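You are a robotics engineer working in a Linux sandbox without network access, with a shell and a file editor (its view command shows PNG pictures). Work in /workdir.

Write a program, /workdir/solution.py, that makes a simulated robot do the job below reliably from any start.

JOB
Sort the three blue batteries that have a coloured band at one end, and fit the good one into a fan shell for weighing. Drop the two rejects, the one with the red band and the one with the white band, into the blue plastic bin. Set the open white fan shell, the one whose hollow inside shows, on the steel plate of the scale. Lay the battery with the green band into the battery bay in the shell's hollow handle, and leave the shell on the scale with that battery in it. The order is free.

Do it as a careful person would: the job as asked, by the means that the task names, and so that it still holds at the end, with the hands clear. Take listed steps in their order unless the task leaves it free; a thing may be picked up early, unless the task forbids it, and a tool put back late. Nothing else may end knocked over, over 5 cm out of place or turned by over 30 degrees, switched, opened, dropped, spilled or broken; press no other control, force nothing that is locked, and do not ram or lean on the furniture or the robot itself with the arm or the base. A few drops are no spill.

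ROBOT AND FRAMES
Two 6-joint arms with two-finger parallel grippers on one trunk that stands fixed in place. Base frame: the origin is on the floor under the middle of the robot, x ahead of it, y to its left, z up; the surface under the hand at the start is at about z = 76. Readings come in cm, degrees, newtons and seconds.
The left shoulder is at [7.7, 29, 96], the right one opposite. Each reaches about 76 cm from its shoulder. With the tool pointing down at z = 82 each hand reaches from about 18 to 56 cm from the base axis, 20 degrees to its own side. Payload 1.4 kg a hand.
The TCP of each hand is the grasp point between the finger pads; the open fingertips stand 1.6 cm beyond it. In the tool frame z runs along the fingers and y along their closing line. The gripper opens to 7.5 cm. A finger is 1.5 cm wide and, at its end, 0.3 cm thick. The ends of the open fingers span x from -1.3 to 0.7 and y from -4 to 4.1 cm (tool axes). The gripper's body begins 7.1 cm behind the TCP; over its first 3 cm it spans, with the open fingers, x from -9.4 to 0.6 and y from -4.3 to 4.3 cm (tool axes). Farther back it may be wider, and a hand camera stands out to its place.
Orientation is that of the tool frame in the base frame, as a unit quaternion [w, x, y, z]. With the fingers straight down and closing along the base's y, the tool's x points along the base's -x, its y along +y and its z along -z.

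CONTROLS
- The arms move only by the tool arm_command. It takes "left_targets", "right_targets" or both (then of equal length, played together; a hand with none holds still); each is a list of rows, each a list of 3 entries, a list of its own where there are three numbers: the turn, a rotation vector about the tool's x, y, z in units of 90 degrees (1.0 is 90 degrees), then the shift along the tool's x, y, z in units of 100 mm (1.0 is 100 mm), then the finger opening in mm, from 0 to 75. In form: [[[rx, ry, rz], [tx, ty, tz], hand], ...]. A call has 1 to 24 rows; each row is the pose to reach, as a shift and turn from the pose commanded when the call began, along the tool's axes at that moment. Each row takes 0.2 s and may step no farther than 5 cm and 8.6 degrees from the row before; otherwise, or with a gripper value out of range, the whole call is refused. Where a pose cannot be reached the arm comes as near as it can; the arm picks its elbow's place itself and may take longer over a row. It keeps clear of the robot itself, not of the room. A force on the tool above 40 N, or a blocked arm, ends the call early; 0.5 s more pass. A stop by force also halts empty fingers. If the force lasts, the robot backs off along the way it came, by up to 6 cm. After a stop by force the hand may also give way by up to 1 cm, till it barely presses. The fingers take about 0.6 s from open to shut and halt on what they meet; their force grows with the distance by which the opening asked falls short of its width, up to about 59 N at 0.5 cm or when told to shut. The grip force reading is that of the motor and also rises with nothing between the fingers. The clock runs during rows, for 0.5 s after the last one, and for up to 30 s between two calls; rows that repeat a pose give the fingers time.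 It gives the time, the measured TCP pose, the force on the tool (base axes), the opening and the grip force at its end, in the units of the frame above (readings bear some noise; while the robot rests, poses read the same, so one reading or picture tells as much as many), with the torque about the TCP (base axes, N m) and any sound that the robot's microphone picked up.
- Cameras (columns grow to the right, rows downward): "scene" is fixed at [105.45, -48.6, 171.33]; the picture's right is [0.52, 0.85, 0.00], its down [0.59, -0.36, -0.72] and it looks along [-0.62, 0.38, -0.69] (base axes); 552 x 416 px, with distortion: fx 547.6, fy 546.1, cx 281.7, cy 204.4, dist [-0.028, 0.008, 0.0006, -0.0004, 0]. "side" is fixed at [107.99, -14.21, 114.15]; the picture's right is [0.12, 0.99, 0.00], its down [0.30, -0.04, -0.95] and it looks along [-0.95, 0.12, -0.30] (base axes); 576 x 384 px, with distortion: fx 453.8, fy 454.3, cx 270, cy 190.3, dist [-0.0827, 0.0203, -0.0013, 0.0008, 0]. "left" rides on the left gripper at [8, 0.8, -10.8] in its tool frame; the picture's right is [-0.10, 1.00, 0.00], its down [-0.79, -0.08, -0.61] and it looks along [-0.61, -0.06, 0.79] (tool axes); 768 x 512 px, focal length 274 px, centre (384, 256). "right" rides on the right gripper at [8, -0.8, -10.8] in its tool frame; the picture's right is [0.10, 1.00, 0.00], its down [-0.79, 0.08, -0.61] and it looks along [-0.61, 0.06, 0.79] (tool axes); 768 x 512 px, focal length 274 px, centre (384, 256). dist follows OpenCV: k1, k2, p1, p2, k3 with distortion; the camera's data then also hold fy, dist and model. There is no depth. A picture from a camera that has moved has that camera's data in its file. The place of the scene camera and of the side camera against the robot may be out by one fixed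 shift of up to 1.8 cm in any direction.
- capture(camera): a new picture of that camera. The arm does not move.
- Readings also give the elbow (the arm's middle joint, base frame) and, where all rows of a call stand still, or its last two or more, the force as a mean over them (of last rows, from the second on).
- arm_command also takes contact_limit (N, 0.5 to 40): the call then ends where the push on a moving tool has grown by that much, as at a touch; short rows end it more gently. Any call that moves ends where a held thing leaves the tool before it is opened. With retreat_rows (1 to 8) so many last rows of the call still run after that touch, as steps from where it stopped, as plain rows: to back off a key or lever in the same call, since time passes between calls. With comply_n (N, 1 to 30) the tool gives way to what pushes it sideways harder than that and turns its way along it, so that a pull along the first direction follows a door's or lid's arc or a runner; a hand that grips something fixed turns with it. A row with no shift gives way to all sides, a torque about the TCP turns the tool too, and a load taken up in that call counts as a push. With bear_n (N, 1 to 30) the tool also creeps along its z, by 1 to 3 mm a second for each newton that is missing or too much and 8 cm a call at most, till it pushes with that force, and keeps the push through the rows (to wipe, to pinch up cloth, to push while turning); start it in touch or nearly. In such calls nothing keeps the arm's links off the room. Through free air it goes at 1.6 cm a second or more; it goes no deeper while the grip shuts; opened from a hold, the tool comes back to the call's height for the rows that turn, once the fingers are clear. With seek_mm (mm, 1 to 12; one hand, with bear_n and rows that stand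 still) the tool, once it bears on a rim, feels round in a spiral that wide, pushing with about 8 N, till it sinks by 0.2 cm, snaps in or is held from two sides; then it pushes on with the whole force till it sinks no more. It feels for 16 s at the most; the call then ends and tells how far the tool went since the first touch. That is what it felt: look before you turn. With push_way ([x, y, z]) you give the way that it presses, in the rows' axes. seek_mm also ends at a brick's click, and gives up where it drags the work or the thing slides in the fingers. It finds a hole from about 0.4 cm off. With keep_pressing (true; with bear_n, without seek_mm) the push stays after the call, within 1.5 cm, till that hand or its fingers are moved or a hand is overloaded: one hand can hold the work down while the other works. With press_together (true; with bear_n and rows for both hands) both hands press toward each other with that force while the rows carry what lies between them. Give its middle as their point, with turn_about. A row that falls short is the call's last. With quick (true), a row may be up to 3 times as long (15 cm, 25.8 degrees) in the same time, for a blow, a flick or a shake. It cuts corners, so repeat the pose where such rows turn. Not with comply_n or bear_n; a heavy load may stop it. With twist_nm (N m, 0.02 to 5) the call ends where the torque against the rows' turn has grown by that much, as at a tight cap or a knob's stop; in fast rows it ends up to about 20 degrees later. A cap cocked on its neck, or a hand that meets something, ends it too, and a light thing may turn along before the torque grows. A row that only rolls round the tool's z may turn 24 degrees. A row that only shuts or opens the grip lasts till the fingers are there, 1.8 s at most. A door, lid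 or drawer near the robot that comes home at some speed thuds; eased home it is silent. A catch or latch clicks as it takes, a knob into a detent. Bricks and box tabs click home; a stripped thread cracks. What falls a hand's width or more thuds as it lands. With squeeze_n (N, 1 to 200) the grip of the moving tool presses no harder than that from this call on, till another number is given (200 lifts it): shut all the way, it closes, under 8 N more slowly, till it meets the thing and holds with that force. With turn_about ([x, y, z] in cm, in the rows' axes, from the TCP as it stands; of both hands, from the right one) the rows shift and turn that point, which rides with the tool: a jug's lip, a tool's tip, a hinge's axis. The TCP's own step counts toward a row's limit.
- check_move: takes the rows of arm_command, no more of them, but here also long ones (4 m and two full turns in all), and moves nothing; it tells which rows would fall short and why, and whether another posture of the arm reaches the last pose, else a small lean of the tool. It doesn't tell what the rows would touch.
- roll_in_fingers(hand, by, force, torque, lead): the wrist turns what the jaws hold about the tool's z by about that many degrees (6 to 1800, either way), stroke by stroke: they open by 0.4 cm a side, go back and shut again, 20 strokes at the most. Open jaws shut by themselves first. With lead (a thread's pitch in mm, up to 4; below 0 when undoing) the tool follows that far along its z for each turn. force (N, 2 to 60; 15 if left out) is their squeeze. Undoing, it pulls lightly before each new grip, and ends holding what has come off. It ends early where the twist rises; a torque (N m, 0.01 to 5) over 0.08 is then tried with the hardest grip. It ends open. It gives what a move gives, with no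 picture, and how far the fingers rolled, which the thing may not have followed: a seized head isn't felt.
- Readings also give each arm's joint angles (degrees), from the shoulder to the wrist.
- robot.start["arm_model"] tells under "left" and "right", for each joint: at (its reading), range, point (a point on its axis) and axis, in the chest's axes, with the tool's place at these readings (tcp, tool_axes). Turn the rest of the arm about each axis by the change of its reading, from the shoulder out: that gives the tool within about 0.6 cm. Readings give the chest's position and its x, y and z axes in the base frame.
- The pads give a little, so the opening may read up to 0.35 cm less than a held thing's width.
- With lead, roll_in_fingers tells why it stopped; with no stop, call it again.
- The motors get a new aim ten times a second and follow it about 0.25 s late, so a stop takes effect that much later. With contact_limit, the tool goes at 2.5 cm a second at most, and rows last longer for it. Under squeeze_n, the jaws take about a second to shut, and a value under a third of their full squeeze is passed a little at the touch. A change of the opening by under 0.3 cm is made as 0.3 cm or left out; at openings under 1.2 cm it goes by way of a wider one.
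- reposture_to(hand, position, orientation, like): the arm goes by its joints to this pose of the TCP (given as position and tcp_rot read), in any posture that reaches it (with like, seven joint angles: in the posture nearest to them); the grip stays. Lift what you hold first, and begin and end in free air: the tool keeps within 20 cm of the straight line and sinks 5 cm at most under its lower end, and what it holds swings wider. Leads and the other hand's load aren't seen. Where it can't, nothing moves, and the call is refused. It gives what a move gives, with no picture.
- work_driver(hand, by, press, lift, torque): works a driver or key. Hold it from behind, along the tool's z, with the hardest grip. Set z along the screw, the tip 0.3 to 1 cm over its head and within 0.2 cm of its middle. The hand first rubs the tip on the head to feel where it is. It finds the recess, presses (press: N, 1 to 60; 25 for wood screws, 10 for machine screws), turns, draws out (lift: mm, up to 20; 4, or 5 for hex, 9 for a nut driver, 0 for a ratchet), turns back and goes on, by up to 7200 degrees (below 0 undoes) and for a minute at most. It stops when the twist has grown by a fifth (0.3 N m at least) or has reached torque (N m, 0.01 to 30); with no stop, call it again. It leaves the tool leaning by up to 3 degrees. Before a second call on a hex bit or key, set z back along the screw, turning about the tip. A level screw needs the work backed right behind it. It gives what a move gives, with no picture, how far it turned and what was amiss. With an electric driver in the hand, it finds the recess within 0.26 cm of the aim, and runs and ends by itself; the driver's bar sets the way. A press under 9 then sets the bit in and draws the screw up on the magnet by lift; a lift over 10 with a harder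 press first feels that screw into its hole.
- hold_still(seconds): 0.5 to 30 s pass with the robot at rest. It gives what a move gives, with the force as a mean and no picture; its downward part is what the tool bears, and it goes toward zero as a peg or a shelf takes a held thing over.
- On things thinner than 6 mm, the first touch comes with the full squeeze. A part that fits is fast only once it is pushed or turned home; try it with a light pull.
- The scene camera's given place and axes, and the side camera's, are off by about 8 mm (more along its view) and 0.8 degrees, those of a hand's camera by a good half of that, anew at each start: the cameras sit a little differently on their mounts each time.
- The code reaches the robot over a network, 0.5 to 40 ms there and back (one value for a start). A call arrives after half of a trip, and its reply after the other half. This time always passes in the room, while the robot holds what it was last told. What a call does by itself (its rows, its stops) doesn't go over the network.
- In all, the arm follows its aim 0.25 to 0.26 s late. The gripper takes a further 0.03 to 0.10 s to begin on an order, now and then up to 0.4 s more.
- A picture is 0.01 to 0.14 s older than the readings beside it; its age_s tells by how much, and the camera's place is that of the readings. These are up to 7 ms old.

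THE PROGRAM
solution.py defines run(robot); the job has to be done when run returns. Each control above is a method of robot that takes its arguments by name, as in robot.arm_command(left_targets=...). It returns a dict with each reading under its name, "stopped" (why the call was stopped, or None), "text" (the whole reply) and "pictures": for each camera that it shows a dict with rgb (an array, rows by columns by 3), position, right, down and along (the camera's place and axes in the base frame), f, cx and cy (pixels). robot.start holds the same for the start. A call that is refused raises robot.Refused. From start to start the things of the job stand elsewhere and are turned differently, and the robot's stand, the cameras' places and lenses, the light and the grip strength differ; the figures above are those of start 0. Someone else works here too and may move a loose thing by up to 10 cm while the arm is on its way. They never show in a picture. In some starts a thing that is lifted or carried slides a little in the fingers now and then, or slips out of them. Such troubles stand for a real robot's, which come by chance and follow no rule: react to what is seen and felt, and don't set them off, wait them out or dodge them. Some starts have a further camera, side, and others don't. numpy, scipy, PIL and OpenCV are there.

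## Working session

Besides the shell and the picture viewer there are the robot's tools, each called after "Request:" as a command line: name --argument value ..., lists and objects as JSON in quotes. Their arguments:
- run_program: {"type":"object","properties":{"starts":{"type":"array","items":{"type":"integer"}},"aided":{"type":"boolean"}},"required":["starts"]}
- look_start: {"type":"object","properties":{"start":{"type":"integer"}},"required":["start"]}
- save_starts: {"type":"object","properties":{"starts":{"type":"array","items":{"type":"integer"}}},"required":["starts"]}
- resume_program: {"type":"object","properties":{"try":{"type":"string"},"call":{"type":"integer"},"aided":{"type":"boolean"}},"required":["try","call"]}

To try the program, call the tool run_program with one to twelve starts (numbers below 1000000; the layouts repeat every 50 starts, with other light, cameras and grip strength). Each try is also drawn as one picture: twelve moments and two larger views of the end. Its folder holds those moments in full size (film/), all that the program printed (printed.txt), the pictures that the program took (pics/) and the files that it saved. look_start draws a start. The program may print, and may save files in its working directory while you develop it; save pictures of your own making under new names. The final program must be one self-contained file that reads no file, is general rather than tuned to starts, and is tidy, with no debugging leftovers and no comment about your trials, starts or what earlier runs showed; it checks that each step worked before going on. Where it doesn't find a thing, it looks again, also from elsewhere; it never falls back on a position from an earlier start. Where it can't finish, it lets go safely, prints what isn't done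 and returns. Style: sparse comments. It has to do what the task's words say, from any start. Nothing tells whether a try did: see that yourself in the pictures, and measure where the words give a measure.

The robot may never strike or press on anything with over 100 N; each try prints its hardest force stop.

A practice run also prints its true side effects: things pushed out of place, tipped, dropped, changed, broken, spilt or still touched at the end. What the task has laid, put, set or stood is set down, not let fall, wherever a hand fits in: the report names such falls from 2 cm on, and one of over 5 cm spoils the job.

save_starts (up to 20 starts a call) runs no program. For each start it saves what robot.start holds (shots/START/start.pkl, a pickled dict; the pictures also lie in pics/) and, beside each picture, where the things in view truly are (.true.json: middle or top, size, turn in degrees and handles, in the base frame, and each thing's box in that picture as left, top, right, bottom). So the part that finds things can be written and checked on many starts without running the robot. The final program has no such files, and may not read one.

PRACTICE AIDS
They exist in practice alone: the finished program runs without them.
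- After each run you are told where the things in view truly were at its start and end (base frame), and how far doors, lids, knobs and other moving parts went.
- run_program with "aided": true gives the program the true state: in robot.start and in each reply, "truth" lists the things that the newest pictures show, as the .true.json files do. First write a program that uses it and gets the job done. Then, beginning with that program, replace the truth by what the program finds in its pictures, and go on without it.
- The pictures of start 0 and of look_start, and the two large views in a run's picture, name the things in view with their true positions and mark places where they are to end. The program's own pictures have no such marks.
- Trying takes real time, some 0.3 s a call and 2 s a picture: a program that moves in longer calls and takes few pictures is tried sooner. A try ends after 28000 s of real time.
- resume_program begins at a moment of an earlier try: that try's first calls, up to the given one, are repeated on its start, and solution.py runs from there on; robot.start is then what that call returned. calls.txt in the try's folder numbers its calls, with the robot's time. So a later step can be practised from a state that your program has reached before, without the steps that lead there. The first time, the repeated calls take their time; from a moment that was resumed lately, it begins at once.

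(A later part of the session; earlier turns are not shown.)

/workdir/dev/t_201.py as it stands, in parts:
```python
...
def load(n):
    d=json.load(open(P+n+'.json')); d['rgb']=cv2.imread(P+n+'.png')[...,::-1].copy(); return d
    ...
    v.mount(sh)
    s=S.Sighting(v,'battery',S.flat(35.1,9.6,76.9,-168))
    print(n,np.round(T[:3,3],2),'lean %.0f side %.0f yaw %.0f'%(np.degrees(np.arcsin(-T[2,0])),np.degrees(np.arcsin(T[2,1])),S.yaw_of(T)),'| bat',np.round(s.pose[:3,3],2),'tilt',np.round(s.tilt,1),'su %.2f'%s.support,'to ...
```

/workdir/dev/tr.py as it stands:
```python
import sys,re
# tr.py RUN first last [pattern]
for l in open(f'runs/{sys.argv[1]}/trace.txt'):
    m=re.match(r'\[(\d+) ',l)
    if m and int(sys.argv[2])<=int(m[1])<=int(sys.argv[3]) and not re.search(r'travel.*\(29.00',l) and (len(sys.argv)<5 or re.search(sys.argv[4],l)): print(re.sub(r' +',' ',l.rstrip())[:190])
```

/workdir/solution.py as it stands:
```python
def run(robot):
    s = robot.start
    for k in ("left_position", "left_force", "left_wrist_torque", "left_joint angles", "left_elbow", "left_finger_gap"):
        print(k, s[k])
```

```bash
cd /workdir; cp dev/solution_clean_029.py solution.py; python3 dev/tr.py 035_start201 0 52 'sight|grasp|survey|hold'; sed -i "s/s=S.Sighting(v,'battery',S.flat(35.1,9.6,76.9,-168))/s=S.Sighting(v,'battery',(v.batteries(76,'white') or [s.pose])[0] if n in('045','070','094','181') else s.pose,(0,0) if n in('045','181') else s.tilt)/" dev/t_201.py; python3 dev/t_201.py | tail -22 | cut -c1-170
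```

```text
[0 0s] survey [('scale', '(40.27 -27.67 76.00 y-1.3)'), ('bin', '(46.53 23.50 76.00 y77.4)'), ('red', '(47.18 7.83 76.90 y-49.6)'), ('white', '(35.25 9.70 76.90 y-170.7)'), ('shell', '(57.43
[0 0s] grasp red left 3.5 (-0.08 -0.05 0.95 y179.7) lean 5 side 3 at (47.18 7.83 76.90 y-49.6)
[3 16s] sight red (47.60 5.98 77.68 y-48.2) sh 1.00 su 1.00 tilt [-3.6, -2.9] tool-in [-2.64, 0.4, 9.31] TRUE [47.6, 7.6, 76.9] y-47.0 t0
[3 16s] grasp red left 3.5 (0.42 -0.05 0.95 y179.7) lean 5 side 3 at (47.60 5.98 77.68 y-48.2)
[5 24s] sight red (47.45 5.88 78.05 y-48.5) sh 1.00 su 1.00 tilt [-1.5, -1.1] tool-in [0.07, 0.37, 4.03] TRUE [47.6, 7.6, 76.9] y-47.0 t0
[8 26s] sight red (47.32 5.93 77.67 y-48.2) sh 1.00 su 1.00 tilt [-1.8, -1.5] tool-in [0.45, -0.22, 1.0] TRUE [47.6, 7.6, 76.9] y-47.0 t0
[12 30s] hold red [0.36, 0.06, 1.13] x-axis [-1.0, -0.01, 0.06] z [-0.06, 0.0, -1.0] gap 1.71 fit [0.57, 1.0] TRUE [47.7, 7.5, 80.4] y-48.0 t1
[14 35s] sight bin (46.10 22.86 77.03 y78.4) sh 0.78 su 0.86 tilt [-2.2, -6.9] tool-in [-1.26, 0.93, 10.8] TRUE [46.1, 23.0, 79.3] y169.0 t0
[28 49s] grasp white left 3.5 (1.55 0.05 0.96 y178.9) lean -20 side -3 at (34.64 6.94 76.94 y-167.6)
[31 65s] sight white (33.28 6.16 77.08 y-169.0) sh 1.00 su 1.00 tilt [0.3, -1.1] tool-in [3.13, 0.29, 9.79] TRUE [35.1, 9.6, 76.9] y-168.0 t0
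[31 65s] grasp white left 3.5 (1.55 0.05 0.96 y178.9) lean -20 side -3 at (33.28 6.16 77.08 y-169.0)
[33 69s] sight white (33.14 6.95 77.09 y-168.9) sh 1.00 su 1.00 tilt [0.4, -1.6] tool-in [2.76, 0.95, 3.64] TRUE [35.1, 9.6, 76.9] y-168.0 t0
[36 72s] sight white (33.20 7.33 77.13 y-168.5) sh 1.00 su 1.00 tilt [0.7, -3.2] tool-in [1.87, 0.62, 1.52] TRUE [35.1, 9.6, 76.9] y-168.0 t0
[39 73s] sight white (33.19 7.48 77.11 y-168.4) sh 1.00 su 1.00 tilt [0.6, -2.8] tool-in [1.92, 0.58, 1.5] TRUE [35.1, 9.6, 76.9] y-168.0 t0
[42 75s] sight white (33.25 7.59 77.05 y-168.2) sh 1.00 su 1.00 tilt [0.6, -3.1] tool-in [1.87, 0.63, 1.5] TRUE [35.1, 9.6, 76.9] y-168.0 t0
[45 77s] sight white (33.24 7.60 77.04 y-168.3) sh 1.00 su 1.00 tilt [0.6, -2.9] tool-in [1.85, 0.63, 1.5] TRUE [35.1, 9.6, 76.9] y-168.0 t0
[49 82s] hold white [1.11, 0.04, 1.68] x-axis [-0.96, -0.01, -0.28] z [0.28, -0.0, -0.96] gap 1.75 fit [0.65, 1.0] TRUE [36.3, 9.7, 80.0] y-166.0 t44
[51 86s] sight bin (46.26 22.97 77.00 y78.3) sh 0.71 su 0.98 tilt [-2.4, -6.1] tool-in [-1.71, 1.36, 13.84] TRUE [46.1, 23.0, 79.3] y169.0 t0
045 [30.22  5.33 86.54] lean -20 side -2 yaw 12 | bat [33.46  6.21 77.16] tilt [ 0.3 -1.4] su 1.00 tool-in [3.35 0.23 9.38] [-0.45  0.74  0.59]
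048 [30.67  5.33 80.91] lean -21 side -3 yaw 10 | bat [33.3   6.89 77.15] tilt [ 0.3 -1.5] su 1.00 tool-in [2.89 1.01 3.76] [-0.45  0.74  0.59]
051 [31.69  6.36 78.67] lean -22 side -3 yaw 10 | bat [33.33  7.18 77.25] tilt [ 0.7 -3.4] su 1.00 tool-in [1.77 0.49 1.42] [-0.45  0.74  0.59]
054 [31.64  6.51 78.61] lean -24 side -3 yaw 10 | bat [33.31  7.34 77.19] tilt [ 0.6 -3.1] su 1.00 tool-in [1.81 0.48 1.41] [-0.45  0.74  0.59]
058 [31.66  6.52 78.57] lean -23 side -3 yaw 10 | bat [33.31  7.35 77.13] tilt [ 0.6 -3.3] su 1.00 tool-in [1.78 0.49 1.43] [-0.45  0.74  0.59]
061 [31.64  6.51 78.56] lean -23 side -3 yaw 10 | bat [33.3   7.35 77.14] tilt [ 0.6 -3. ] su 1.00 tool-in [1.8  0.49 1.42] [-0.45  0.74  0.59]
070 [28.72  6.21 85.88] lean -20 side -4 yaw 10 | bat [33.4   6.23 77.26] tilt [ 0.1 -1.6] su 1.00 tool-in [ 4.61 -0.84  8.62] [-0.44  0.74  0.58]
073 [31.59  5.25 81.88] lean -21 side -1 yaw 10 | bat [33.4   6.67 77.27] tilt [ 0.4 -2. ] su 1.00 tool-in [2.04 1.07 4.61] [-0.44  0.74  0.58]
076 [32.2   6.3  78.68] lean -22 side -3 yaw 9 | bat [33.41  7.2  77.24] tilt [ 0.7 -3.6] su 1.00 tool-in [1.35 0.66 1.44] [-0.44  0.74  0.58]
079 [32.26  6.5  78.58] lean -22 side -3 yaw 8 | bat [33.46  7.41 77.15] tilt [ 0.6 -3.5] su 1.00 tool-in [1.35 0.67 1.43] [-0.44  0.74  0.58]
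083 [32.35  6.57 78.51] lean -22 side -3 yaw 9 | bat [33.51  7.45 77.11] tilt [ 0.7 -4. ] su 1.00 tool-in [1.31 0.65 1.41] [-0.44  0.74  0.58]
086 [32.22  6.53 78.48] lean -24 side -3 yaw 10 | bat [33.46  7.45 77.04] tilt [ 0.6 -3.2] su 1.00 tool-in [1.39 0.67 1.44] [-0.44  0.74  0.58]
094 [28.79  6.53 85.8 ] lean -20 side -4 yaw 10 | bat [33.36  6.18 77.24] tilt [-0.1 -1.5] su 1.00 tool-in [ 4.43 -1.17  8.56] [-0.48  0.73  0.65]
097 [30.23  5.4  81.69] lean -16 side -2 yaw 10 | bat [33.43  6.65 77.19] tilt [ 0.4 -2. ] su 1.00 tool-in [3.37 0.65 4.5 ] [-0.48  0.73  0.65]
100 [31.07  5.68 78.62] lean -17 side -3 yaw 9 | bat [33.4   7.   77.09] tilt [ 0.7 -3.6] su 0.95 tool-in [2.56 0.78 1.53] [-0.48  0.73  0.65]
103 [30.94  5.82 78.4 ] lean -18 side -2 yaw 12 | bat [33.38  7.15 76.9 ] tilt [ 0.6 -3.5] su 0.91 tool-in [2.68 0.76 1.51] [-0.48  0.73  0.65]
106 [30.97  5.89 78.4 ] lean -19 side -3 yaw 11 | bat [33.41  7.27 76.84] tilt [ 0.7 -3.3] su 0.93 tool-in [2.68 0.81 1.56] [-0.48  0.73  0.65]
110 [31.03  5.89 78.36] lean -18 side -3 yaw 12 | bat [33.46  7.26 76.81] tilt [ 0.8 -3.4] su 0.91 tool-in [2.67 0.8  1.55] [-0.48  0.73  0.65]
181 [32.49  9.26 86.63] lean 15 side 2 yaw -173 | bat [35.07  7.07 77.48] tilt [-1.3 -0.6] su 0.98 tool-in [ 2.15 -2.62  9.15] [-0.43  0.74  0.62]
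184 [32.39  6.93 81.5 ] lean 21 side -1 yaw -170 | bat [34.25  7.1  78.06] tilt [-0.4  2. ] su 0.98 tool-in [ 1.86 -0.16  3.44] [-0.43  0.74  0.62]
187 [32.91  6.78 79.35] lean 19 side -0 yaw -170 | bat [34.14  7.46 77.83] tilt [-0.4  1.5] su 0.98 tool-in [1.34 0.43 1.52] [-0.43  0.74  0.62]
190 [32.55  7.3  78.67] lean 18 side 0 yaw -169 | bat [34.09  7.51 77.82] tilt [-0.1  0.6] su 0.98 tool-in [ 1.55 -0.08  0.84] [-0.43  0.74  0.62]
```

```bash
cd /workdir; python3 - <<'E'
import pickle
log,ev=pickle.load(open('runs/035_start201/log.pkl','rb'))
for i,(n,kw,o) in enumerate(log[:50]):
    if n=='arm_command' and 'left_targets' in kw and (29<i<50 or 4<i<10):
        print(i,o['left_position'],o['left_force'],o['left_wrist_torque'],o['left_joint angles'],[float(round(10*x,2)) for x in kw['left_targets'][-1][1]], o['stopped'] and 'STOP')
print(log[44][2]['text'])
print([ (j['range']) for j in log[0][2]['arm_model']['left']['joints']] if 'joints' in log[0][2]['arm_model']['left'] else log[0][2]['arm_model']['left'])
E
python3 dev/tr.py 035_start201 30 49 move
```

```text
6 [47.55, 5.33, 78.87] [-7.3, 4.6, 0.3] [-0.02, -0.04, -0.04] [32.3, 60.3, 0.0, 56.9, 55.6, 90.5, -16.4] [0.16, -0.59, 2.87] None
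7 [47.46, 5.45, 78.67] [3.5, -2.5, 0.1] [0.01, 0.0, -0.01] [32.3, 60.4, 0.0, 57.2, 55.4, 90.5, -16.4] [0.05, 0.24, -0.32] None
9 [47.42, 5.55, 78.71] [3.2, -0.9, 0.0] [0.0, 0.06, -0.01] [32.3, 60.4, 0.0, 57.2, 55.8, 90.8, -16.3] [0.0, 0.0, 0.0] None
30 [30.26, 5.28, 86.87] [1.1, -0.3, 1.3] [0.03, 0.06, 0.05] [61.6, 15.6, 0.0, 119.3, 41.5, 109.7, -106.5] [-8.28, -0.99, 9.89] None
32 [30.62, 5.49, 80.73] [0.9, 1.2, 2.5] [0.02, 0.09, -0.07] [61.3, 24.1, 0.0, 125.3, 26.7, 111.0, -109.6] [-1.59, 0.24, 5.84] None
34 [31.51, 6.33, 78.7] [-2.4, -2.1, 6.6] [-0.15, 0.24, -0.08] [59.3, 27.4, 0.0, 127.1, 21.0, 111.3, -111.0] [0.13, -0.72, 2.78] None
35 [31.49, 6.35, 78.65] [-4.0, -2.9, 9.7] [-0.05, 0.32, -0.06] [59.5, 27.4, 0.0, 127.5, 20.3, 111.6, -111.0] [-0.08, -0.2, 0.48] None
37 [31.43, 6.46, 78.61] [-8.9, -2.3, 14.6] [-0.02, 0.34, -0.1] [59.9, 27.1, 0.0, 129.2, 17.8, 112.7, -110.9] [0.11, -0.54, 0.59] None
38 [31.43, 6.53, 78.61] [-10.8, -1.5, 14.9] [-0.05, 0.27, -0.11] [59.8, 27.1, 0.0, 129.2, 17.8, 112.7, -110.9] [0.3, -0.29, 0.15] None
40 [31.51, 6.56, 78.56] [-12.2, -0.3, 14.1] [-0.06, 0.18, -0.15] [59.6, 27.7, 0.0, 128.0, 19.7, 112.5, -110.9] [0.25, -0.08, 0.13] None
41 [31.55, 6.59, 78.55] [-12.4, -0.5, 14.1] [0.06, 0.17, -0.15] [59.6, 27.7, 0.0, 128.0, 19.7, 112.5, -110.6] [0.16, 0.04, 0.06] None
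43 [31.56, 6.62, 78.54] [-12.5, 0.0, 16.6] [0.05, 0.33, -0.13] [59.5, 27.8, 0.0, 127.9, 19.6, 112.5, -110.2] [0.15, -0.05, 0.14] None
44 [31.56, 6.61, 78.54] [-12.5, -1.0, 17.8] [0.01, 0.41, -0.23] [59.6, 27.8, 0.0, 127.9, 19.5, 112.6, -109.5] [0.0, -0.0, 0.0] None
46 [32.91, 6.71, 78.46] [-4.9, -0.8, 11.4] [0.05, 0.39, 0.03] [58.4, 29.2, 0.0, 127.5, 16.6, 114.8, -109.3] [0.0, 0.0, 0.0] None
47 [32.53, 8.25, 80.4] [-0.3, -0.2, -1.2] [0.05, -0.05, -0.03] [57.5, 25.4, 0.0, 126.3, 25.7, 114.5, -109.1] [1.49, 0.23, -3.69] None
48 [32.91, 6.86, 81.84] [1.3, -0.2, -1.8] [0.03, -0.07, 0.02] [58.2, 23.2, 0.0, 125.7, 24.8, 114.4, -109.0] [0.63, 1.48, -1.54] None
t: 77.2
left_position: [31.56, 6.61, 78.54]
left_tcp_rot: [-0.045, 0.975, 0.101, 0.195]
left_force: [-12.5, -1.0, 17.8]
left_wrist_torque: [0.01, 0.41, -0.23]
left_finger_gap: 3.46
left_finger_force: 0.0
left_joint angles: [59.6, 27.8, 0.0, 127.9, 19.5, 112.6, -109.5]
left_elbow: [13.2, 17.61, 119.31]
right_position: [28.94, -39.96, 100.26]
right_tcp_rot: [-0.003, 0.175, 0.985, -0.001]
right_force: [-0.1, -0.2, 0.3]
right_wrist_torque: [0.03, 0.04, -0.04]
right_finger_gap: 7.49
right_finger_force: 0.1
right_joint angles: [-22.8, 5.2, 0.0, 94.1, 81.0, 90.3, -2.6]
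right_elbow: [9.98, -31.68, 122.29]
left joints allow a turn about the tool's z of: [0.0, -240.0]
chest position: [-0.04, -0.01, 96.0]
chest axes: [[1.0, 0.0, 0.0004], [0.0, 1.0, 0.0001], [-0.0004, -0.0001, 1.0]]
{'at': [-29.2, 5.29, 0.0, 91.43, 83.29, 90.66, -29.69], 'range': [[-148.0, 173.0], [-88.0, 118.0], [0.0, 0.0], [2.0, 175.0], [-88.0, 88.0], [2.0, 178.0], [-118.0, 118.0]], 'point': [[6.0, 30.0, -4.09], [7.75, 30.97, 0.0], [7.75, 30.97, 0.0], [9.87, 32.16, 26.29], [31.73, 44.37, 29.38], [35.17, 46.3, 21.98], [31.7, 44.41, 18.45]], 'axis': [[0.0, 0.0, -1.0], [-0.4879, 0.8729, 0.0], [0.0, 0.0, 0.0], [-0.4879, 0.8729, 0.0], [-0.4879, 0.8729, 0.0], [0.8729, 0.4879, -0.0002], [0.0057, -0.0099, 0.9999]], 'slides': [False, False, False, False, False, False, False], 'tcp': [27.23, 44.58, 5.37], 'tool_axes': [[-0.9999, 0.0085, 0.0058], [0.0085, 0.9999, 0.0099], [-0.0057, 0.0099, -0.9999]]}
[32 69s] move (30.73 5.46 80.84 y9.9) err [-0.11, 0.03, -0.11] trail [0.08, 0.16, -0.42] F [0.9, 1.2, 2.5]
[35 72s] move (31.56 6.58 78.24 y10.0) err [-0.07, -0.23, 0.41] trail [0.21, 0.64, -1.29] F [-4.0, -2.9, 9.7]
[38 73s] move (31.69 6.97 78.09 y10.4) err [-0.26, -0.44, 0.52] trail [0.72, 1.44, -1.72] F [-10.8, -1.5, 14.9]
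[41 75s] move (31.68 7.12 78.07 y10.5) err [-0.13, -0.53, 0.48] trail [1.03, 1.53, -1.68] F [-12.4, -0.5, 14.1]
[44 77s] move (31.75 7.22 78.01 y10.7) err [-0.19, -0.61, 0.53] trail [1.19, 1.61, -1.73] F [-12.5, -1.0, 17.8]
[48 82s] move (32.91 6.71 81.96 y13.4) err [0.0, 0.15, -0.12] trail [0.22, -0.69, 0.48] F [1.3, -0.2, -1.8]
```

View /workdir/runs/036_start201/film.png

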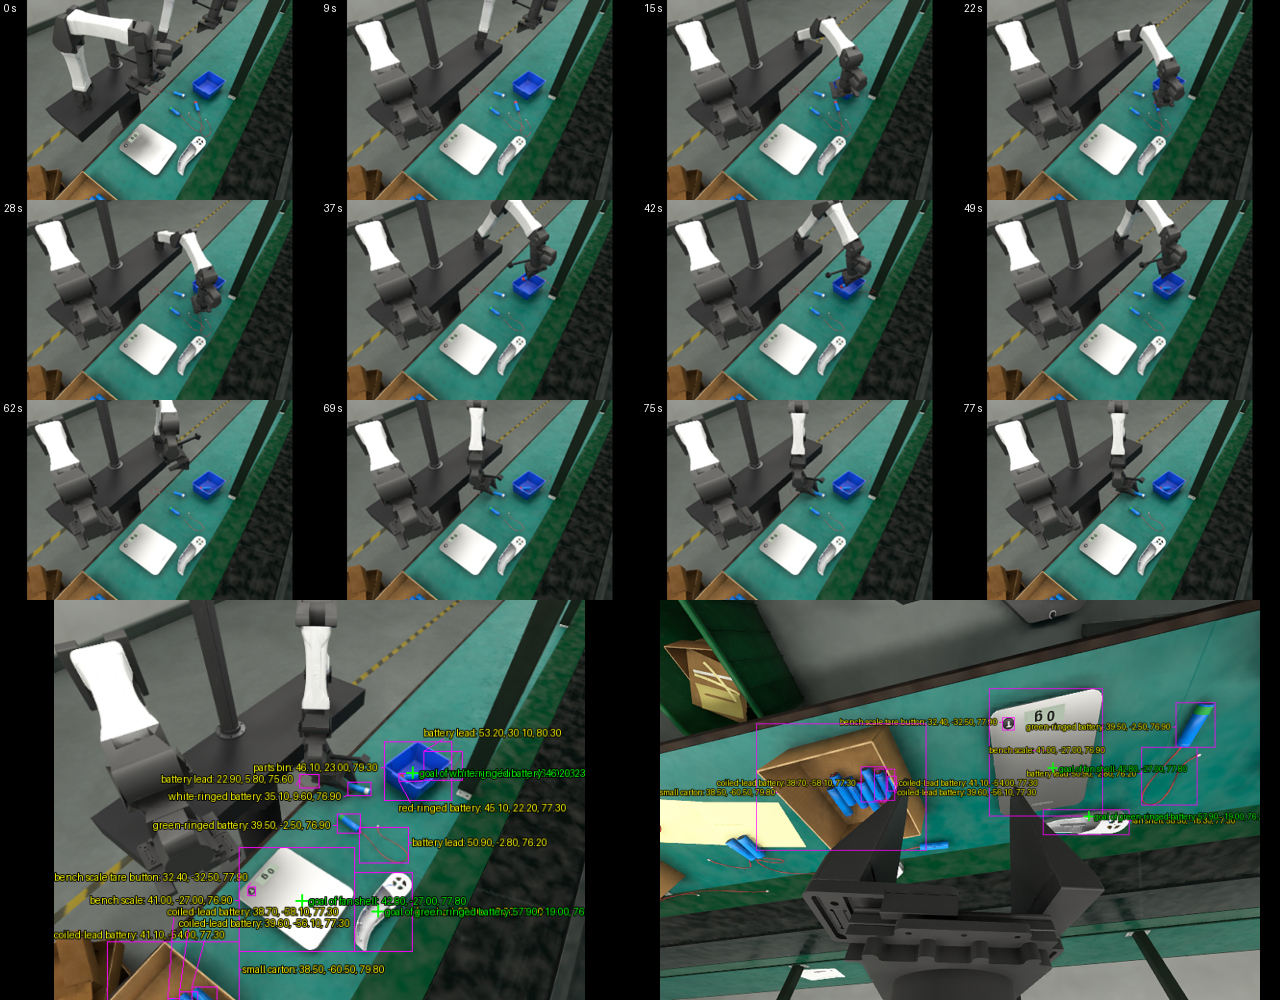

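```bash
cd /workdir && md5sum solution.py dev/solution_clean_029.py && wc -l solution.py && ls
```

```text
86843b9bbd8dbb0000d641a55b8d694f  solution.py
86843b9bbd8dbb0000d641a55b8d694f  dev/solution_clean_029.py
1346 solution.py
dev
pics
runs
shots
solution.py
start0
```

```bash
cd /workdir && sed -n 1,480p solution.py
```

```text
"""Bin the two rejected batteries, set the fan shell on the scale and lay the good battery in it.

Lengths are in cm and angles in degrees; a pose is a 4 x 4 matrix in the base frame.
"""
from collections import namedtuple
from itertools import product

import cv2
import numpy as np
from scipy.ndimage import gaussian_filter, gaussian_filter1d, map_coordinates
from scipy.spatial.transform import Rotation

TABLE = 76.0
BENCH = (14.0, 76.0, -48.0, 48.0)
COLOURS = ("red", "white", "green")

# Battery: origin in its middle, x toward the lead.
RADIUS, HALF_LENGTH, BAND = 0.9, 3.4, (-3.1, -2.05)

# Shell: origin under its middle, x toward the head.
HUB = np.array([6.96, 0.56, 2.6])
RIM_WIRE_SIDE = np.array([(-9.4, -0.17, 1.77), (-8.5, 0.55, 1.86), (-7.5, 1.21, 1.97), (-6.0, 1.96, 2.14),
                          (-5.0, 2.29, 2.25), (-4.0, 2.49, 2.31), (-2.5, 2.64, 2.36), (-1.0, 2.77, 2.4),
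                          (1.5, 2.99, 2.48), (3.7, 3.11, 2.53)])
RIM_PLAIN_SIDE = np.array([(-0.4, -1.65, 2.39), (-2.5, -1.44, 2.33), (-4.0, -1.31, 2.28), (-5.0, -1.32, 2.22),
                           (-6.0, -1.45, 2.11), (-7.5, -1.91, 1.94), (-8.5, -2.35, 1.85), (-9.4, -2.86, 1.75)])
COVER_EDGE = np.array([(3.83, 3.0, 2.6), (3.44, 0.5, 2.6), (3.06, -0.5, 2.6), (2.1, -1.05, 2.6), (0.8, -1.39, 2.6)])
BAY = np.array([-0.65, 0.6, 1.25])
RAIL_TOP = 1.18

# Scale: x away from the display. Bin: x along its length.
SCALE_SIZE, PAN_MIDDLE = np.array([22.0, 17.0, 1.8]), 1.8
BIN_SIZE = np.array([16.6, 12.2, 6.6])

# A finger's outline as the hand camera sees it, in the tool frame with y from its pad: up its back, down its far edge.
FINGER = np.array([(0.6, 2.6, -6.3), (0.67, 2.43, -5.37), (0.6, 0.77, -1.22), (0.62, 0.25, 1.5), (0.5, 0.13, 1.58),
                   (-0.4, 0.0, 1.5), (-1.7, 0.02, 0.3), (-4.96, 0.22, -3.5), (-7.5, 0.35, -6.3)])
FINGERTIP = 1.6


def turn(x=0.0, y=0.0, z=0.0):
    return Rotation.from_rotvec([x, y, z], degrees=True).as_matrix()


def turn_between(a, b):
    return Rotation.from_matrix(a[:3, :3].T @ b[:3, :3]).as_rotvec(degrees=True)


def pose(position=(0, 0, 0), axes=None):
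    matrix = np.eye(4)
    matrix[:3, 3] = position
    if axes is not None:
        matrix[:3, :3] = axes
    return matrix


def flat(x, y, z, yaw):
    return pose((x, y, z), turn(z=yaw))


def raised(frame, height):
    return pose((0, 0, height)) @ frame


def backed(tool, distance):
    return tool @ pose((0, 0, -distance))


def apply(frame, points):
    return np.asarray(points, float) @ frame[:3, :3].T + frame[:3, 3]


def carried(frames, points):
    return points @ frames[:, :3, :3].transpose(0, 2, 1) + frames[:, None, :3, 3]


def inverse(frame):
    return np.linalg.inv(frame)


def yaw_of(frame):
    return np.degrees(np.arctan2(frame[1, 0], frame[0, 0]))


def wrap(angle):
    return (angle + 180) % 360 - 180


def apart(a, b):
    return np.linalg.norm(a[:2, 3] - b[:2, 3])


def leans(frame):
    return frame[2, 2] < np.cos(np.radians(6))


def arc(centre, radius, start, end, count):
    angles = np.radians(np.linspace(start, end, count))
    return np.asarray(centre) + radius * np.column_stack([np.cos(angles), np.sin(angles), 0 * angles])


def rounded_box(length, width, radius, z):
    corners = [(1, 1), (-1, 1), (-1, -1), (1, -1)]
    return np.vstack([arc((a * (length / 2 - radius), b * (width / 2 - radius), z), radius, 90 * i, 90 * i + 90, 4)
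                      for i, (a, b) in enumerate(corners)])


def grid(xs, ys):
    return np.array(list(product(xs, ys)), float)


def on_finger(points, gap, side):
    return np.asarray(points) * (1, side, 1) + (0, side * gap / 2, 0)


class View:
    """One picture with its camera and its colour maps."""

    def __init__(self, picture, tool=None, gap=None):
        axes = np.column_stack([picture["right"], picture["down"], picture["along"]])
        self.camera = pose(picture["position"], Rotation.from_matrix(axes).as_matrix())
        self.tool, self.gap = tool, gap
        self.focal = np.array([picture["f"], picture.get("fy", picture["f"])])
        self.centre = np.array([picture["cx"], picture["cy"]])
        self.distortion = list(picture.get("dist", (0, 0)))[:2]
        rgb = cv2.GaussianBlur(picture["rgb"].astype(np.float32) / 255, (0, 0), 0.7)
        hue, saturation, value = cv2.split(cv2.cvtColor(rgb, cv2.COLOR_RGB2HSV))
        mat = (hue > 155) & (hue < 188) & (saturation > 0.4) & (value > 0.15)
        if mat.sum() > 2000:
            _, green, blue = np.median(rgb[mat], axis=0)
            rgb = rgb * np.float32([0.45 / green, 0.45 / green, 0.41 / blue])
        hue, saturation, value = cv2.split(cv2.cvtColor(rgb, cv2.COLOR_RGB2HSV))
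        red, green, blue = cv2.split(rgb)
        self.darkness = 1 - np.sqrt(value)
        self.brightness = rgb.min(axis=2)
        self.blueness = (blue - green) / (cv2.GaussianBlur(blue + green, (0, 0), 3) + 0.05)
        self.greenness = (green - blue) / (green + 0.05)
        self.greyness = np.minimum((red - green) / (red + green + 0.05), 0) + 1
        vivid = (saturation > 0.45) & (value > 0.15)
        self.masks = {
            "blue": vivid & (hue > 190) & (hue < 217),
            "bin": vivid & (hue > 214) & (hue < 250),
            "red": vivid & ((hue < 18) | (hue > 335)),
            "green": (saturation > 0.35) & (value > 0.12) & (hue > 85) & (hue < 153),
            "white": (saturation < 0.33) & (value > 0.45),
            "grey": saturation < 0.33,
            "mat": (saturation > 0.35) & (hue > 150) & (hue < 190),
        }
        self.hidden = np.zeros(value.shape, np.uint8)
        self.found = {}

    def mount(self, shift):
        """Move a hand camera by this shift in the tool frame, and blank out the gripper."""
        self.camera = pose(self.tool[:3, :3] @ shift) @ self.camera
        for side in (-1, 1):
            self.hide(self.project(apply(self.tool, on_finger(FINGER, self.gap, side))))
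        self.hide(self.project(apply(self.tool, [(0.6, -30, -6), (0.6, 30, -6), (0.6, 30, -16), (0.6, -30, -16)])))

    def batteries(self, z, colour):
        if z not in self.found:
            self.found[z] = find_batteries(self, z)
        return [guess for name, guess in self.found[z].items() if name == colour]

    def hide(self, outline):
        outline = np.rint(outline).astype(np.int32)
        cv2.fillPoly(self.hidden, [outline], 1)
        cv2.polylines(self.hidden, [outline], True, 1, 4)

    def hide_body(self, points):
        self.hide(cv2.convexHull(self.project(points).astype(np.float32))[:, 0])

    def project(self, points):
        local = apply(inverse(self.camera), points)
        xy = local[..., :2] / np.maximum(local[..., 2:], 0.5)
        r2 = np.minimum((xy ** 2).sum(axis=-1, keepdims=True), 2)
        return self.centre + self.focal * xy * (1 + self.distortion[0] * r2 + self.distortion[1] * r2 ** 2)

    def sample(self, image, pixels, outside=0.0):
        return map_coordinates(np.asarray(image, np.float32), [pixels[..., 1], pixels[..., 0]], order=1, cval=outside)

    def visible(self, pixels):
        return self.sample(self.hidden, pixels, outside=1) < 0.01

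    def pixels_per_cm(self, point):
        return self.focal[0] / max(apply(inverse(self.camera), point)[2], 1)


class Plan:
    """A view redrawn from straight above at one height, for trying shapes at many places and turns."""

    def __init__(self, view, z, step):
        self.view, self.z, self.step = view, z, step
        self.xs, self.ys = np.arange(*BENCH[:2], step), np.arange(*BENCH[2:], step)
        x, y = np.meshgrid(self.xs, self.ys, indexing="ij")
        self.pixels = view.project(np.dstack([x, y, np.full_like(x, z)]))
        self.seen = view.visible(self.pixels)

    def map(self, image):
        return self.view.sample(image, self.pixels) * self.seen

    def under(self, image, cells, yaws, shape):
        """Values of a map under a shape, indexed by cell, yaw and point of the shape."""
        turned = np.array([np.asarray(shape)[:, :2] @ turn(z=yaw)[:2, :2].T for yaw in yaws])
        offsets = np.rint(turned / self.step).astype(np.int32)
        pad = np.abs(offsets).max()
        padded = np.pad(image, pad)
        stride = np.array([padded.shape[1], 1], np.int32)
        return padded.ravel()[((cells + pad) @ stride)[:, None, None] + offsets @ stride]

    def peaks(self, score, cells, yaws, least, spacing, count):
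        """The best (x, y, yaw, score), no two nearer than spacing."""
        found, best = [], score.max(axis=1)
        while len(found) < count and len(best) and best.max() > least:
            i = best.argmax()
            found.append((self.xs[cells[i, 0]], self.ys[cells[i, 1]], yaws[score[i].argmax()], best[i]))
            best[np.linalg.norm(cells - cells[i], axis=1) * self.step < spacing] = -1
        return found


def along_line(line, spacing=0.3):
    """Edge points of a level polyline that has the bright side on its left: place, tangent, way to the dark side."""
    lengths = np.r_[0, np.cumsum(np.linalg.norm(np.diff(line, axis=0), axis=1))]
    stations = np.linspace(0, lengths[-1], max(2, int(lengths[-1] / spacing) + 1))
    points = np.column_stack([np.interp(stations, lengths, column) for column in line.T])
    tangents = np.diff(points, axis=0)
    return np.stack([(points[1:] + points[:-1]) / 2, tangents, np.cross(tangents, (0, 0, 1))], axis=1)


def shell_edges():
    lines = [RIM_WIRE_SIDE, COVER_EDGE, RIM_PLAIN_SIDE,
             np.vstack([(0.2, -1.85, 2.6), arc(HUB, 2.8, -90, 90, 19), (4.0, 3.28, 2.6)])]
    for start in (15, 105, 195, 285):
        vent = np.vstack([arc(HUB, 1.53, start + 60, start, 5), arc(HUB, 0.63, start, start + 60, 3)])
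        lines.append(np.vstack([vent, vent[:1]]))
    return np.vstack([along_line(line) for line in lines])


SHELL_EDGES = shell_edges()


def battery_edges(view, frame):
    """The borders of the blue sleeve as this view sees them."""
    eye = apply(inverse(frame), view.camera[:3, 3])
    facing, limb = np.arctan2(eye[2], eye[1]), np.arccos(RADIUS / max(np.hypot(eye[1], eye[2]), 1))
    axis = np.array([1.0, 0, 0])
    radial = lambda angle: np.array([0, np.cos(angle), np.sin(angle)])
    edges = [(x * axis + RADIUS * radial(a), axis, radial(a))
             for a in (facing - limb, facing + limb) for x in np.linspace(BAND[1] + 0.25, HALF_LENGTH - 0.4, 14)]
    end_shows = eye[0] > HALF_LENGTH
    for a in facing + np.linspace(-0.9, 0.9, 9):
        edges.append((BAND[1] * axis + RADIUS * radial(a), radial(a + np.pi / 2), -axis))
        edges.append(((HALF_LENGTH - 0.03) * axis + (RADIUS - 0.03) * radial(a + np.pi * end_shows),
                      radial(a + np.pi / 2), axis))
    return np.array(edges)


def around(line, centre, spacing):
    edges = along_line(line, spacing)
    edges[:, 2] = edges[:, 0] - centre
    return edges


def finger_edges(view, _):
    return np.vstack([around(on_finger(FINGER[1:-1], view.gap, side), on_finger((-1, 0.2, -2), view.gap, side), 0.2)
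                      for side in (-1, 1)])


def silhouette_edges(corners):
    """Edge finder for a convex body."""
    def edges(view, frame):
        order = cv2.convexHull(view.project(apply(frame, corners)).astype(np.float32), returnPoints=False).ravel()
        return around(corners[np.r_[order, order[0]]], corners.mean(axis=0), 0.6)
    return edges


SCALE_CORNERS = np.vstack([rounded_box(22, 17, 2, 1.8), rounded_box(21.6, 16.6, 2, 1.3)])
BIN_CORNERS = np.vstack([rounded_box(15.9, 12.4, 1, 6.6), rounded_box(15.9, 12.4, 1, 5.9),
                         rounded_box(14, 10.4, 0.6, 0)])

# For each kind of thing: the map that falls off at its edges, the least step there, and its edge finder.
MODELS = {
    "fingers": ("darkness", 0.02, finger_edges),
    "battery": ("blueness", 0.025, battery_edges),
    "shell": ("brightness", 0.025, lambda *_: SHELL_EDGES),
    "scale": ("greyness", 0.04, silhouette_edges(SCALE_CORNERS)),
    "bin": ("blueness", 0.04, silhouette_edges(BIN_CORNERS)),
}


def fit_edges(view, kind, place, spread, reach, start=0.0):
    """Fit the parameters of place(), which have this spread about zero, to the edges in the picture.

    Returns them with the share of the model in view and the share of that which lies on an edge.
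    """
    feature, least, edges = MODELS[kind]
    spread = np.asarray(spread, float)
    x = np.zeros(len(spread)) + start
    for share in (1, 1, 0.6, 0.35, 0.2, 0, 0):
        frame = place(x)
        points, tangents, outward = edges(view, frame).transpose(1, 0, 2)
        pixels = view.project(apply(frame, points))
        normals = (view.project(apply(frame, points + 0.05 * tangents)) - pixels)[:, ::-1] * (1, -1)
        normals /= np.linalg.norm(normals, axis=1, keepdims=True) + 1e-9
        away = view.project(apply(frame, points + 0.05 * outward)) - pixels
        normals *= np.sign((normals * away).sum(axis=1, keepdims=True))
        span = max(share * reach * view.pixels_per_cm(frame[:3, 3]), 3)
        steps = np.arange(-span - 2, span + 2.01, 0.25)
        probes = pixels[:, None] + steps[:, None] * normals[:, None]
        fall = -4 * gaussian_filter1d(view.sample(getattr(view, feature), probes), 2.5, axis=1, order=1, mode="nearest")
        clear = view.visible(probes)
        fall[cv2.dilate((~clear).astype(np.uint8), np.ones((1, 13))) > 0] = 0
        best = (fall * np.exp(-0.5 * (steps / span) ** 2)).argmax(axis=1)
        seen = clear[:, len(steps) // 2]
        hit = seen & (fall[np.arange(len(best)), best] > least)
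        offsets = steps[best][hit]
        if hit.sum() < 8:
            return x, seen.mean(), 0.0
        slopes = np.column_stack([
            ((view.project(apply(place(x + 1e-3 * step), points[hit])) - pixels[hit]) * normals[hit]).sum(axis=1) * 1e3
            for step in np.eye(len(x))])
        change = np.zeros(len(x))
        for scale in (span, span / 2, span / 3, span / 3):
            weights = 1 / (1 + ((offsets - slopes @ change) / scale) ** 2) ** 2 / (span / 2.5) ** 2
            change = np.linalg.solve(slopes.T @ (weights[:, None] * slopes) + np.diag(spread ** -2),
                                     slopes.T @ (weights * offsets) - x / spread ** 2)
        x = x + change
    return x, seen.mean(), (np.abs(offsets) < 1.5).sum() / seen.sum()


class Sighting:
    """A thing lying level, fitted together with the camera's tilt, or a leaning thing at the tilt given."""

    def __init__(self, view, kind, guess, tilt=(0, 0)):
        pivot = pose((guess if view.tool is None else view.tool)[:3, 3])
        if leans(guess):
            lying = lambda x: pose(x[:3]) @ guess @ pose(axes=turn(x[4], x[5], x[3]))
            tilt_of, start, spread = lambda x: tilt, 0, (3, 3, 0.6, 20, 10, 6)
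        else:
            lying = lambda x: flat(*(guess[:3, 3] + x[:3]), yaw_of(guess) + x[3])
            tilt_of, start = lambda x: x[4:], np.r_[0, 0, 0, 0, tilt]
            spread = (3, 3, 0.4, 20, *[0.8 if view.tool is None else 3.0] * 2)
        place = lambda x: pivot @ pose(axes=turn(*tilt_of(x))) @ inverse(pivot) @ lying(x)
        reach = 2.5 if kind in ("scale", "bin") else 0.9
        x, self.shown, self.support = fit_edges(view, kind, place, spread, reach, start)
        self.guess, self.pose, self.as_seen, self.tilt = guess, lying(x), place(x), tilt_of(x)
        self.merit = (self.support - 0.1 * leans(guess)) * self.shown ** 0.3


def fit_free(view, kind, guesses, spread):
    """The best pose near any of the guesses, with its share in view and its support."""
    fits = []
    for guess in guesses:
        place = lambda x: guess @ pose(x[:3], turn(*x[3:]))
        x, shown, support = fit_edges(view, kind, place, spread, 0.7)
        fits.append((place(x), shown, support))
    return max(fits, key=lambda fit: fit[2] * fit[1] ** 0.3)


def battery_skin(view, frame, xs, angles):
    """Pixels on a battery's surface, by place along it and by angle from the side that faces the camera."""
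    eye = apply(inverse(frame), view.camera[:3, 3])
    x, angle = np.meshgrid(xs, np.arctan2(eye[2], eye[1]) + np.radians(angles), indexing="ij")
    return view.project(apply(frame, np.dstack([x, RADIUS * np.cos(angle), RADIUS * np.sin(angle)])))


def shows_band(view, frame, colour):
    """Whether this band is at one end, and the battery stops at the other."""
    band = battery_skin(view, frame, (-2.8, -2.55, -2.3), np.linspace(-40, 40, 7))
    end_shows = apply(inverse(frame), view.camera[:3, 3])[0] > HALF_LENGTH
    beyond = battery_skin(view, frame, (3.8, 4.0, 4.2), np.linspace(-30, 30, 5) + 180 * end_shows)
    seen = view.visible(band)
    paint = view.masks["grey" if colour == "white" else colour]
    goes_on = view.sample(view.masks["blue"] | view.masks["green"] & (view.greenness > 0.2), beyond).mean() >= 0.5
    return seen.sum() >= 4 and view.sample(paint, band[seen]).mean() > 0.3 and not goes_on


def leads_across(view, frame):
    """The places along a battery's sleeve where a lead lies on it."""
    xs = np.arange(BAND[1] + 1.0, HALF_LENGTH - 0.3, 0.05)
    pixels = battery_skin(view, frame, xs, np.linspace(-45, 45, 7))
    lead = (view.sample(view.greyness, pixels) > 0.7) & (view.sample(view.brightness, pixels) < 0.3)
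    lead &= view.visible(pixels)
    return xs[lead.any(axis=1)] if lead.any(axis=0).sum() >= 4 else []


def find_batteries(view, z=TABLE, in_bin=False):
    """Rough poses, by colour, of the blue bodies that have a band at one end."""
    plan = Plan(view, z + 1.5, 0.25)
    blue = plan.map(view.masks["blue"])
    cells, yaws = np.argwhere(cv2.blur(blue, (3, 3)) > 0.4), np.arange(0, 360, 10)
    mean = lambda image, shape: plan.under(image, cells, yaws, shape).mean(axis=2)
    body = mean(blue, grid((-1.5, -0.5, 0.5, 1.5, 2.6), (-0.4, 0, 0.4)))
    if not in_bin:
        body -= 0.7 * mean(blue, grid((-1, 1, 2.5), (-2.3, 2.3)))
    candidates = []
    for colour in COLOURS:
        shaded = in_bin and colour == "white"
        band = plan.map(view.masks["grey"] & (view.brightness > 0.2) if shaded else view.masks[colour])
        score = mean(band, grid((-2.8, -2.4), (-0.45, 0, 0.45)))
        score -= 0.8 * mean(band, [(-4.4, -0.8), (-4.4, 0.8), (-2.6, -2), (-2.6, 2), (-3.8, -1.8), (-3.8, 1.8)])
        candidates += [(peak, colour) for peak in plan.peaks(np.maximum(body, 0) * score, cells, yaws, 0.42, 3, 2)]
    found = {}
    for (x, y, yaw, _), colour in sorted(candidates, key=lambda candidate: -candidate[0][3]):
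        guess = flat(x, y, z + RADIUS, yaw)
        if colour not in found and all(apart(guess, other) > 1.5 for other in found.values()):
            found[colour] = guess
    return found


def find_shell(view, z=TABLE):
    """Rough poses of a white head with dark vents that has a handle."""
    plan = Plan(view, z + 2.5, 0.2)
    bright = cv2.GaussianBlur(plan.map(view.brightness), (0, 0), 0.8)
    cells = np.argwhere(cv2.blur(plan.map(view.masks["white"]), (15, 15)) > 0.3)
    ring = np.sort(plan.under(bright, cells, [0], arc((0, 0, 0), 2.1, 0, 330, 12)), axis=2)[..., 2]
    vents = plan.under(bright, cells, [0], arc((0, 0, 0), 1.1, 0, 345, 24)).mean(axis=2)
    body = plan.map(~(view.masks["mat"] | view.masks["green"]) & (view.brightness > 0.12))
    middle = np.array([(-8.6, -0.9), (-7.5, -0.3), (-6, 0.3), (-4, 0.6), (-2, 0.6), (0, 0.6), (2, 0.6)]) - HUB[:2]
    inside = np.vstack([middle - (0, 1.1), middle, middle + (0, 1.1)])
    outside = np.vstack([middle - (0, 3.2), middle + (0, 3.2)])
    hollow = np.array([(3.1, 2.3), (2.9, 1.3), (2.8, 0.3), (2.3, -0.5)]) - HUB[:2]
    edges = np.vstack([along_line(line) for line in (RIM_WIRE_SIDE, COVER_EDGE, RIM_PLAIN_SIDE)])
    rim, _, inward = edges.transpose(1, 0, 2)
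    inward = inward / np.linalg.norm(inward, axis=1, keepdims=True)
    yaws, guesses = np.arange(0, 360, 3), []
    for x, y, _, _ in plan.peaks((ring - vents) / (ring + 0.2), cells, [0], 0.1, 3, 3):
        cell = np.rint((np.array([[x, y]]) - BENCH[::2]) / plan.step).astype(int)
        mean = lambda image, shape: plan.under(image, cell, yaws, shape).mean(axis=2)[0]
        cover = mean(bright, hollow + (1.4, 0))
        score = 2 * mean(body, inside) - 0.7 * mean(body, outside) + (cover - mean(bright, hollow)) / (cover + 0.1)
        frames = np.array([flat(x, y, z, yaw) @ pose((-HUB[0], -HUB[1], 0)) for yaw in yaws])
        beside = lambda offset: view.sample(view.brightness, view.project(carried(frames, rim + offset * inward)))
        on_rim = np.max([beside(offset) for offset in (-0.3, -0.1, 0.1)], axis=0)
        contrast = np.clip(on_rim - beside(0.6), -0.1, 0.2).mean(axis=1)
        best = {gaussian_filter1d(merit, 1, mode="wrap").argmax() for merit in (score, contrast)}
        guesses += [frames[i] for i in best]
    return guesses


def propped(frame):
    """Poses of a shell that is about there but leans on something."""
    level = flat(*frame[:2, 3], TABLE + 1.1, yaw_of(frame))
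    return [level @ pose((0, y, 0), turn(x=roll) @ turn(y=pitch))
            for y, roll, pitch in product((-1.6, 0, 1.6), (-27, -12, 12, 27), (-7, 7))]


def find_box(view, mask, size, height, yaws):
    """Rough poses of a rectangle of one colour that stands on the mat."""
    plan = Plan(view, TABLE + height, 1.0)
    colour, mat = (plan.map(view.masks[name]) + 0.4 * ~plan.seen for name in (mask, "mat"))
    cells = np.argwhere(cv2.blur(colour, (7, 7)) > 0.45)
    inside = grid(np.linspace(-1, 1, 7), np.linspace(-1, 1, 5)) * (size[:2] / 2 - 1)
    margin = along_line(rounded_box(size[0] + 3, size[1] + 3, 2, 0)[np.r_[0:16, 0]], 3)[:, 0]
    mean = lambda image, shape: plan.under(image, cells, yaws, shape).mean(axis=2)
    score = mean(colour, inside) + 0.6 * mean(mat, margin)
    return [flat(x, y, TABLE, yaw) for x, y, yaw, _ in plan.peaks(score, cells, yaws, 0.85, 8, 1)]


def find_post(views, near=None):
    """The foot of the dark column that stands out most; in doubt, of the one that is in the way near this pose."""
    xs, ys = np.arange(44, 76), np.arange(-60, 60)
    spots = grid(xs, ys)
    feet = np.column_stack([spots, np.full(len(spots), TABLE)])
    columns = feet + np.arange(2, 30, 2)[:, None, None] * (0, 0, 1)
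    score = np.zeros(len(spots))
    for view in views:
        def dark(points):
            pixels = view.project(points)
            return np.where(view.visible(pixels), view.sample(view.darkness, pixels), np.nan)
        ray = (feet - view.camera[:3, 3]) * (1, 1, 0)
        ray /= np.linalg.norm(ray, axis=1, keepdims=True)
        across = np.cross(ray, (0, 0, 1))
        beside = np.fmax(dark(columns - 5 * across), dark(columns + 5 * across))
        step = np.clip(np.minimum(dark(columns - across), dark(columns + across)) - beside, -0.15, 0.15)
        foot = np.mean([dark(feet + k * ray) - dark(feet - (k + 4) * ray) for k in (-1, 0, 1, 2)], axis=0)
        evidence = np.nansum(step, axis=0) / np.maximum(np.isfinite(step).sum(axis=0), 8)
        evidence += 0.4 * np.nan_to_num(np.clip(foot, -0.2, 0.2))
        score += evidence if view.tool is None else 0.5 * evidence
    score = gaussian_filter(score.reshape(len(xs), len(ys)), 0.8).ravel()
    if near is not None:
```

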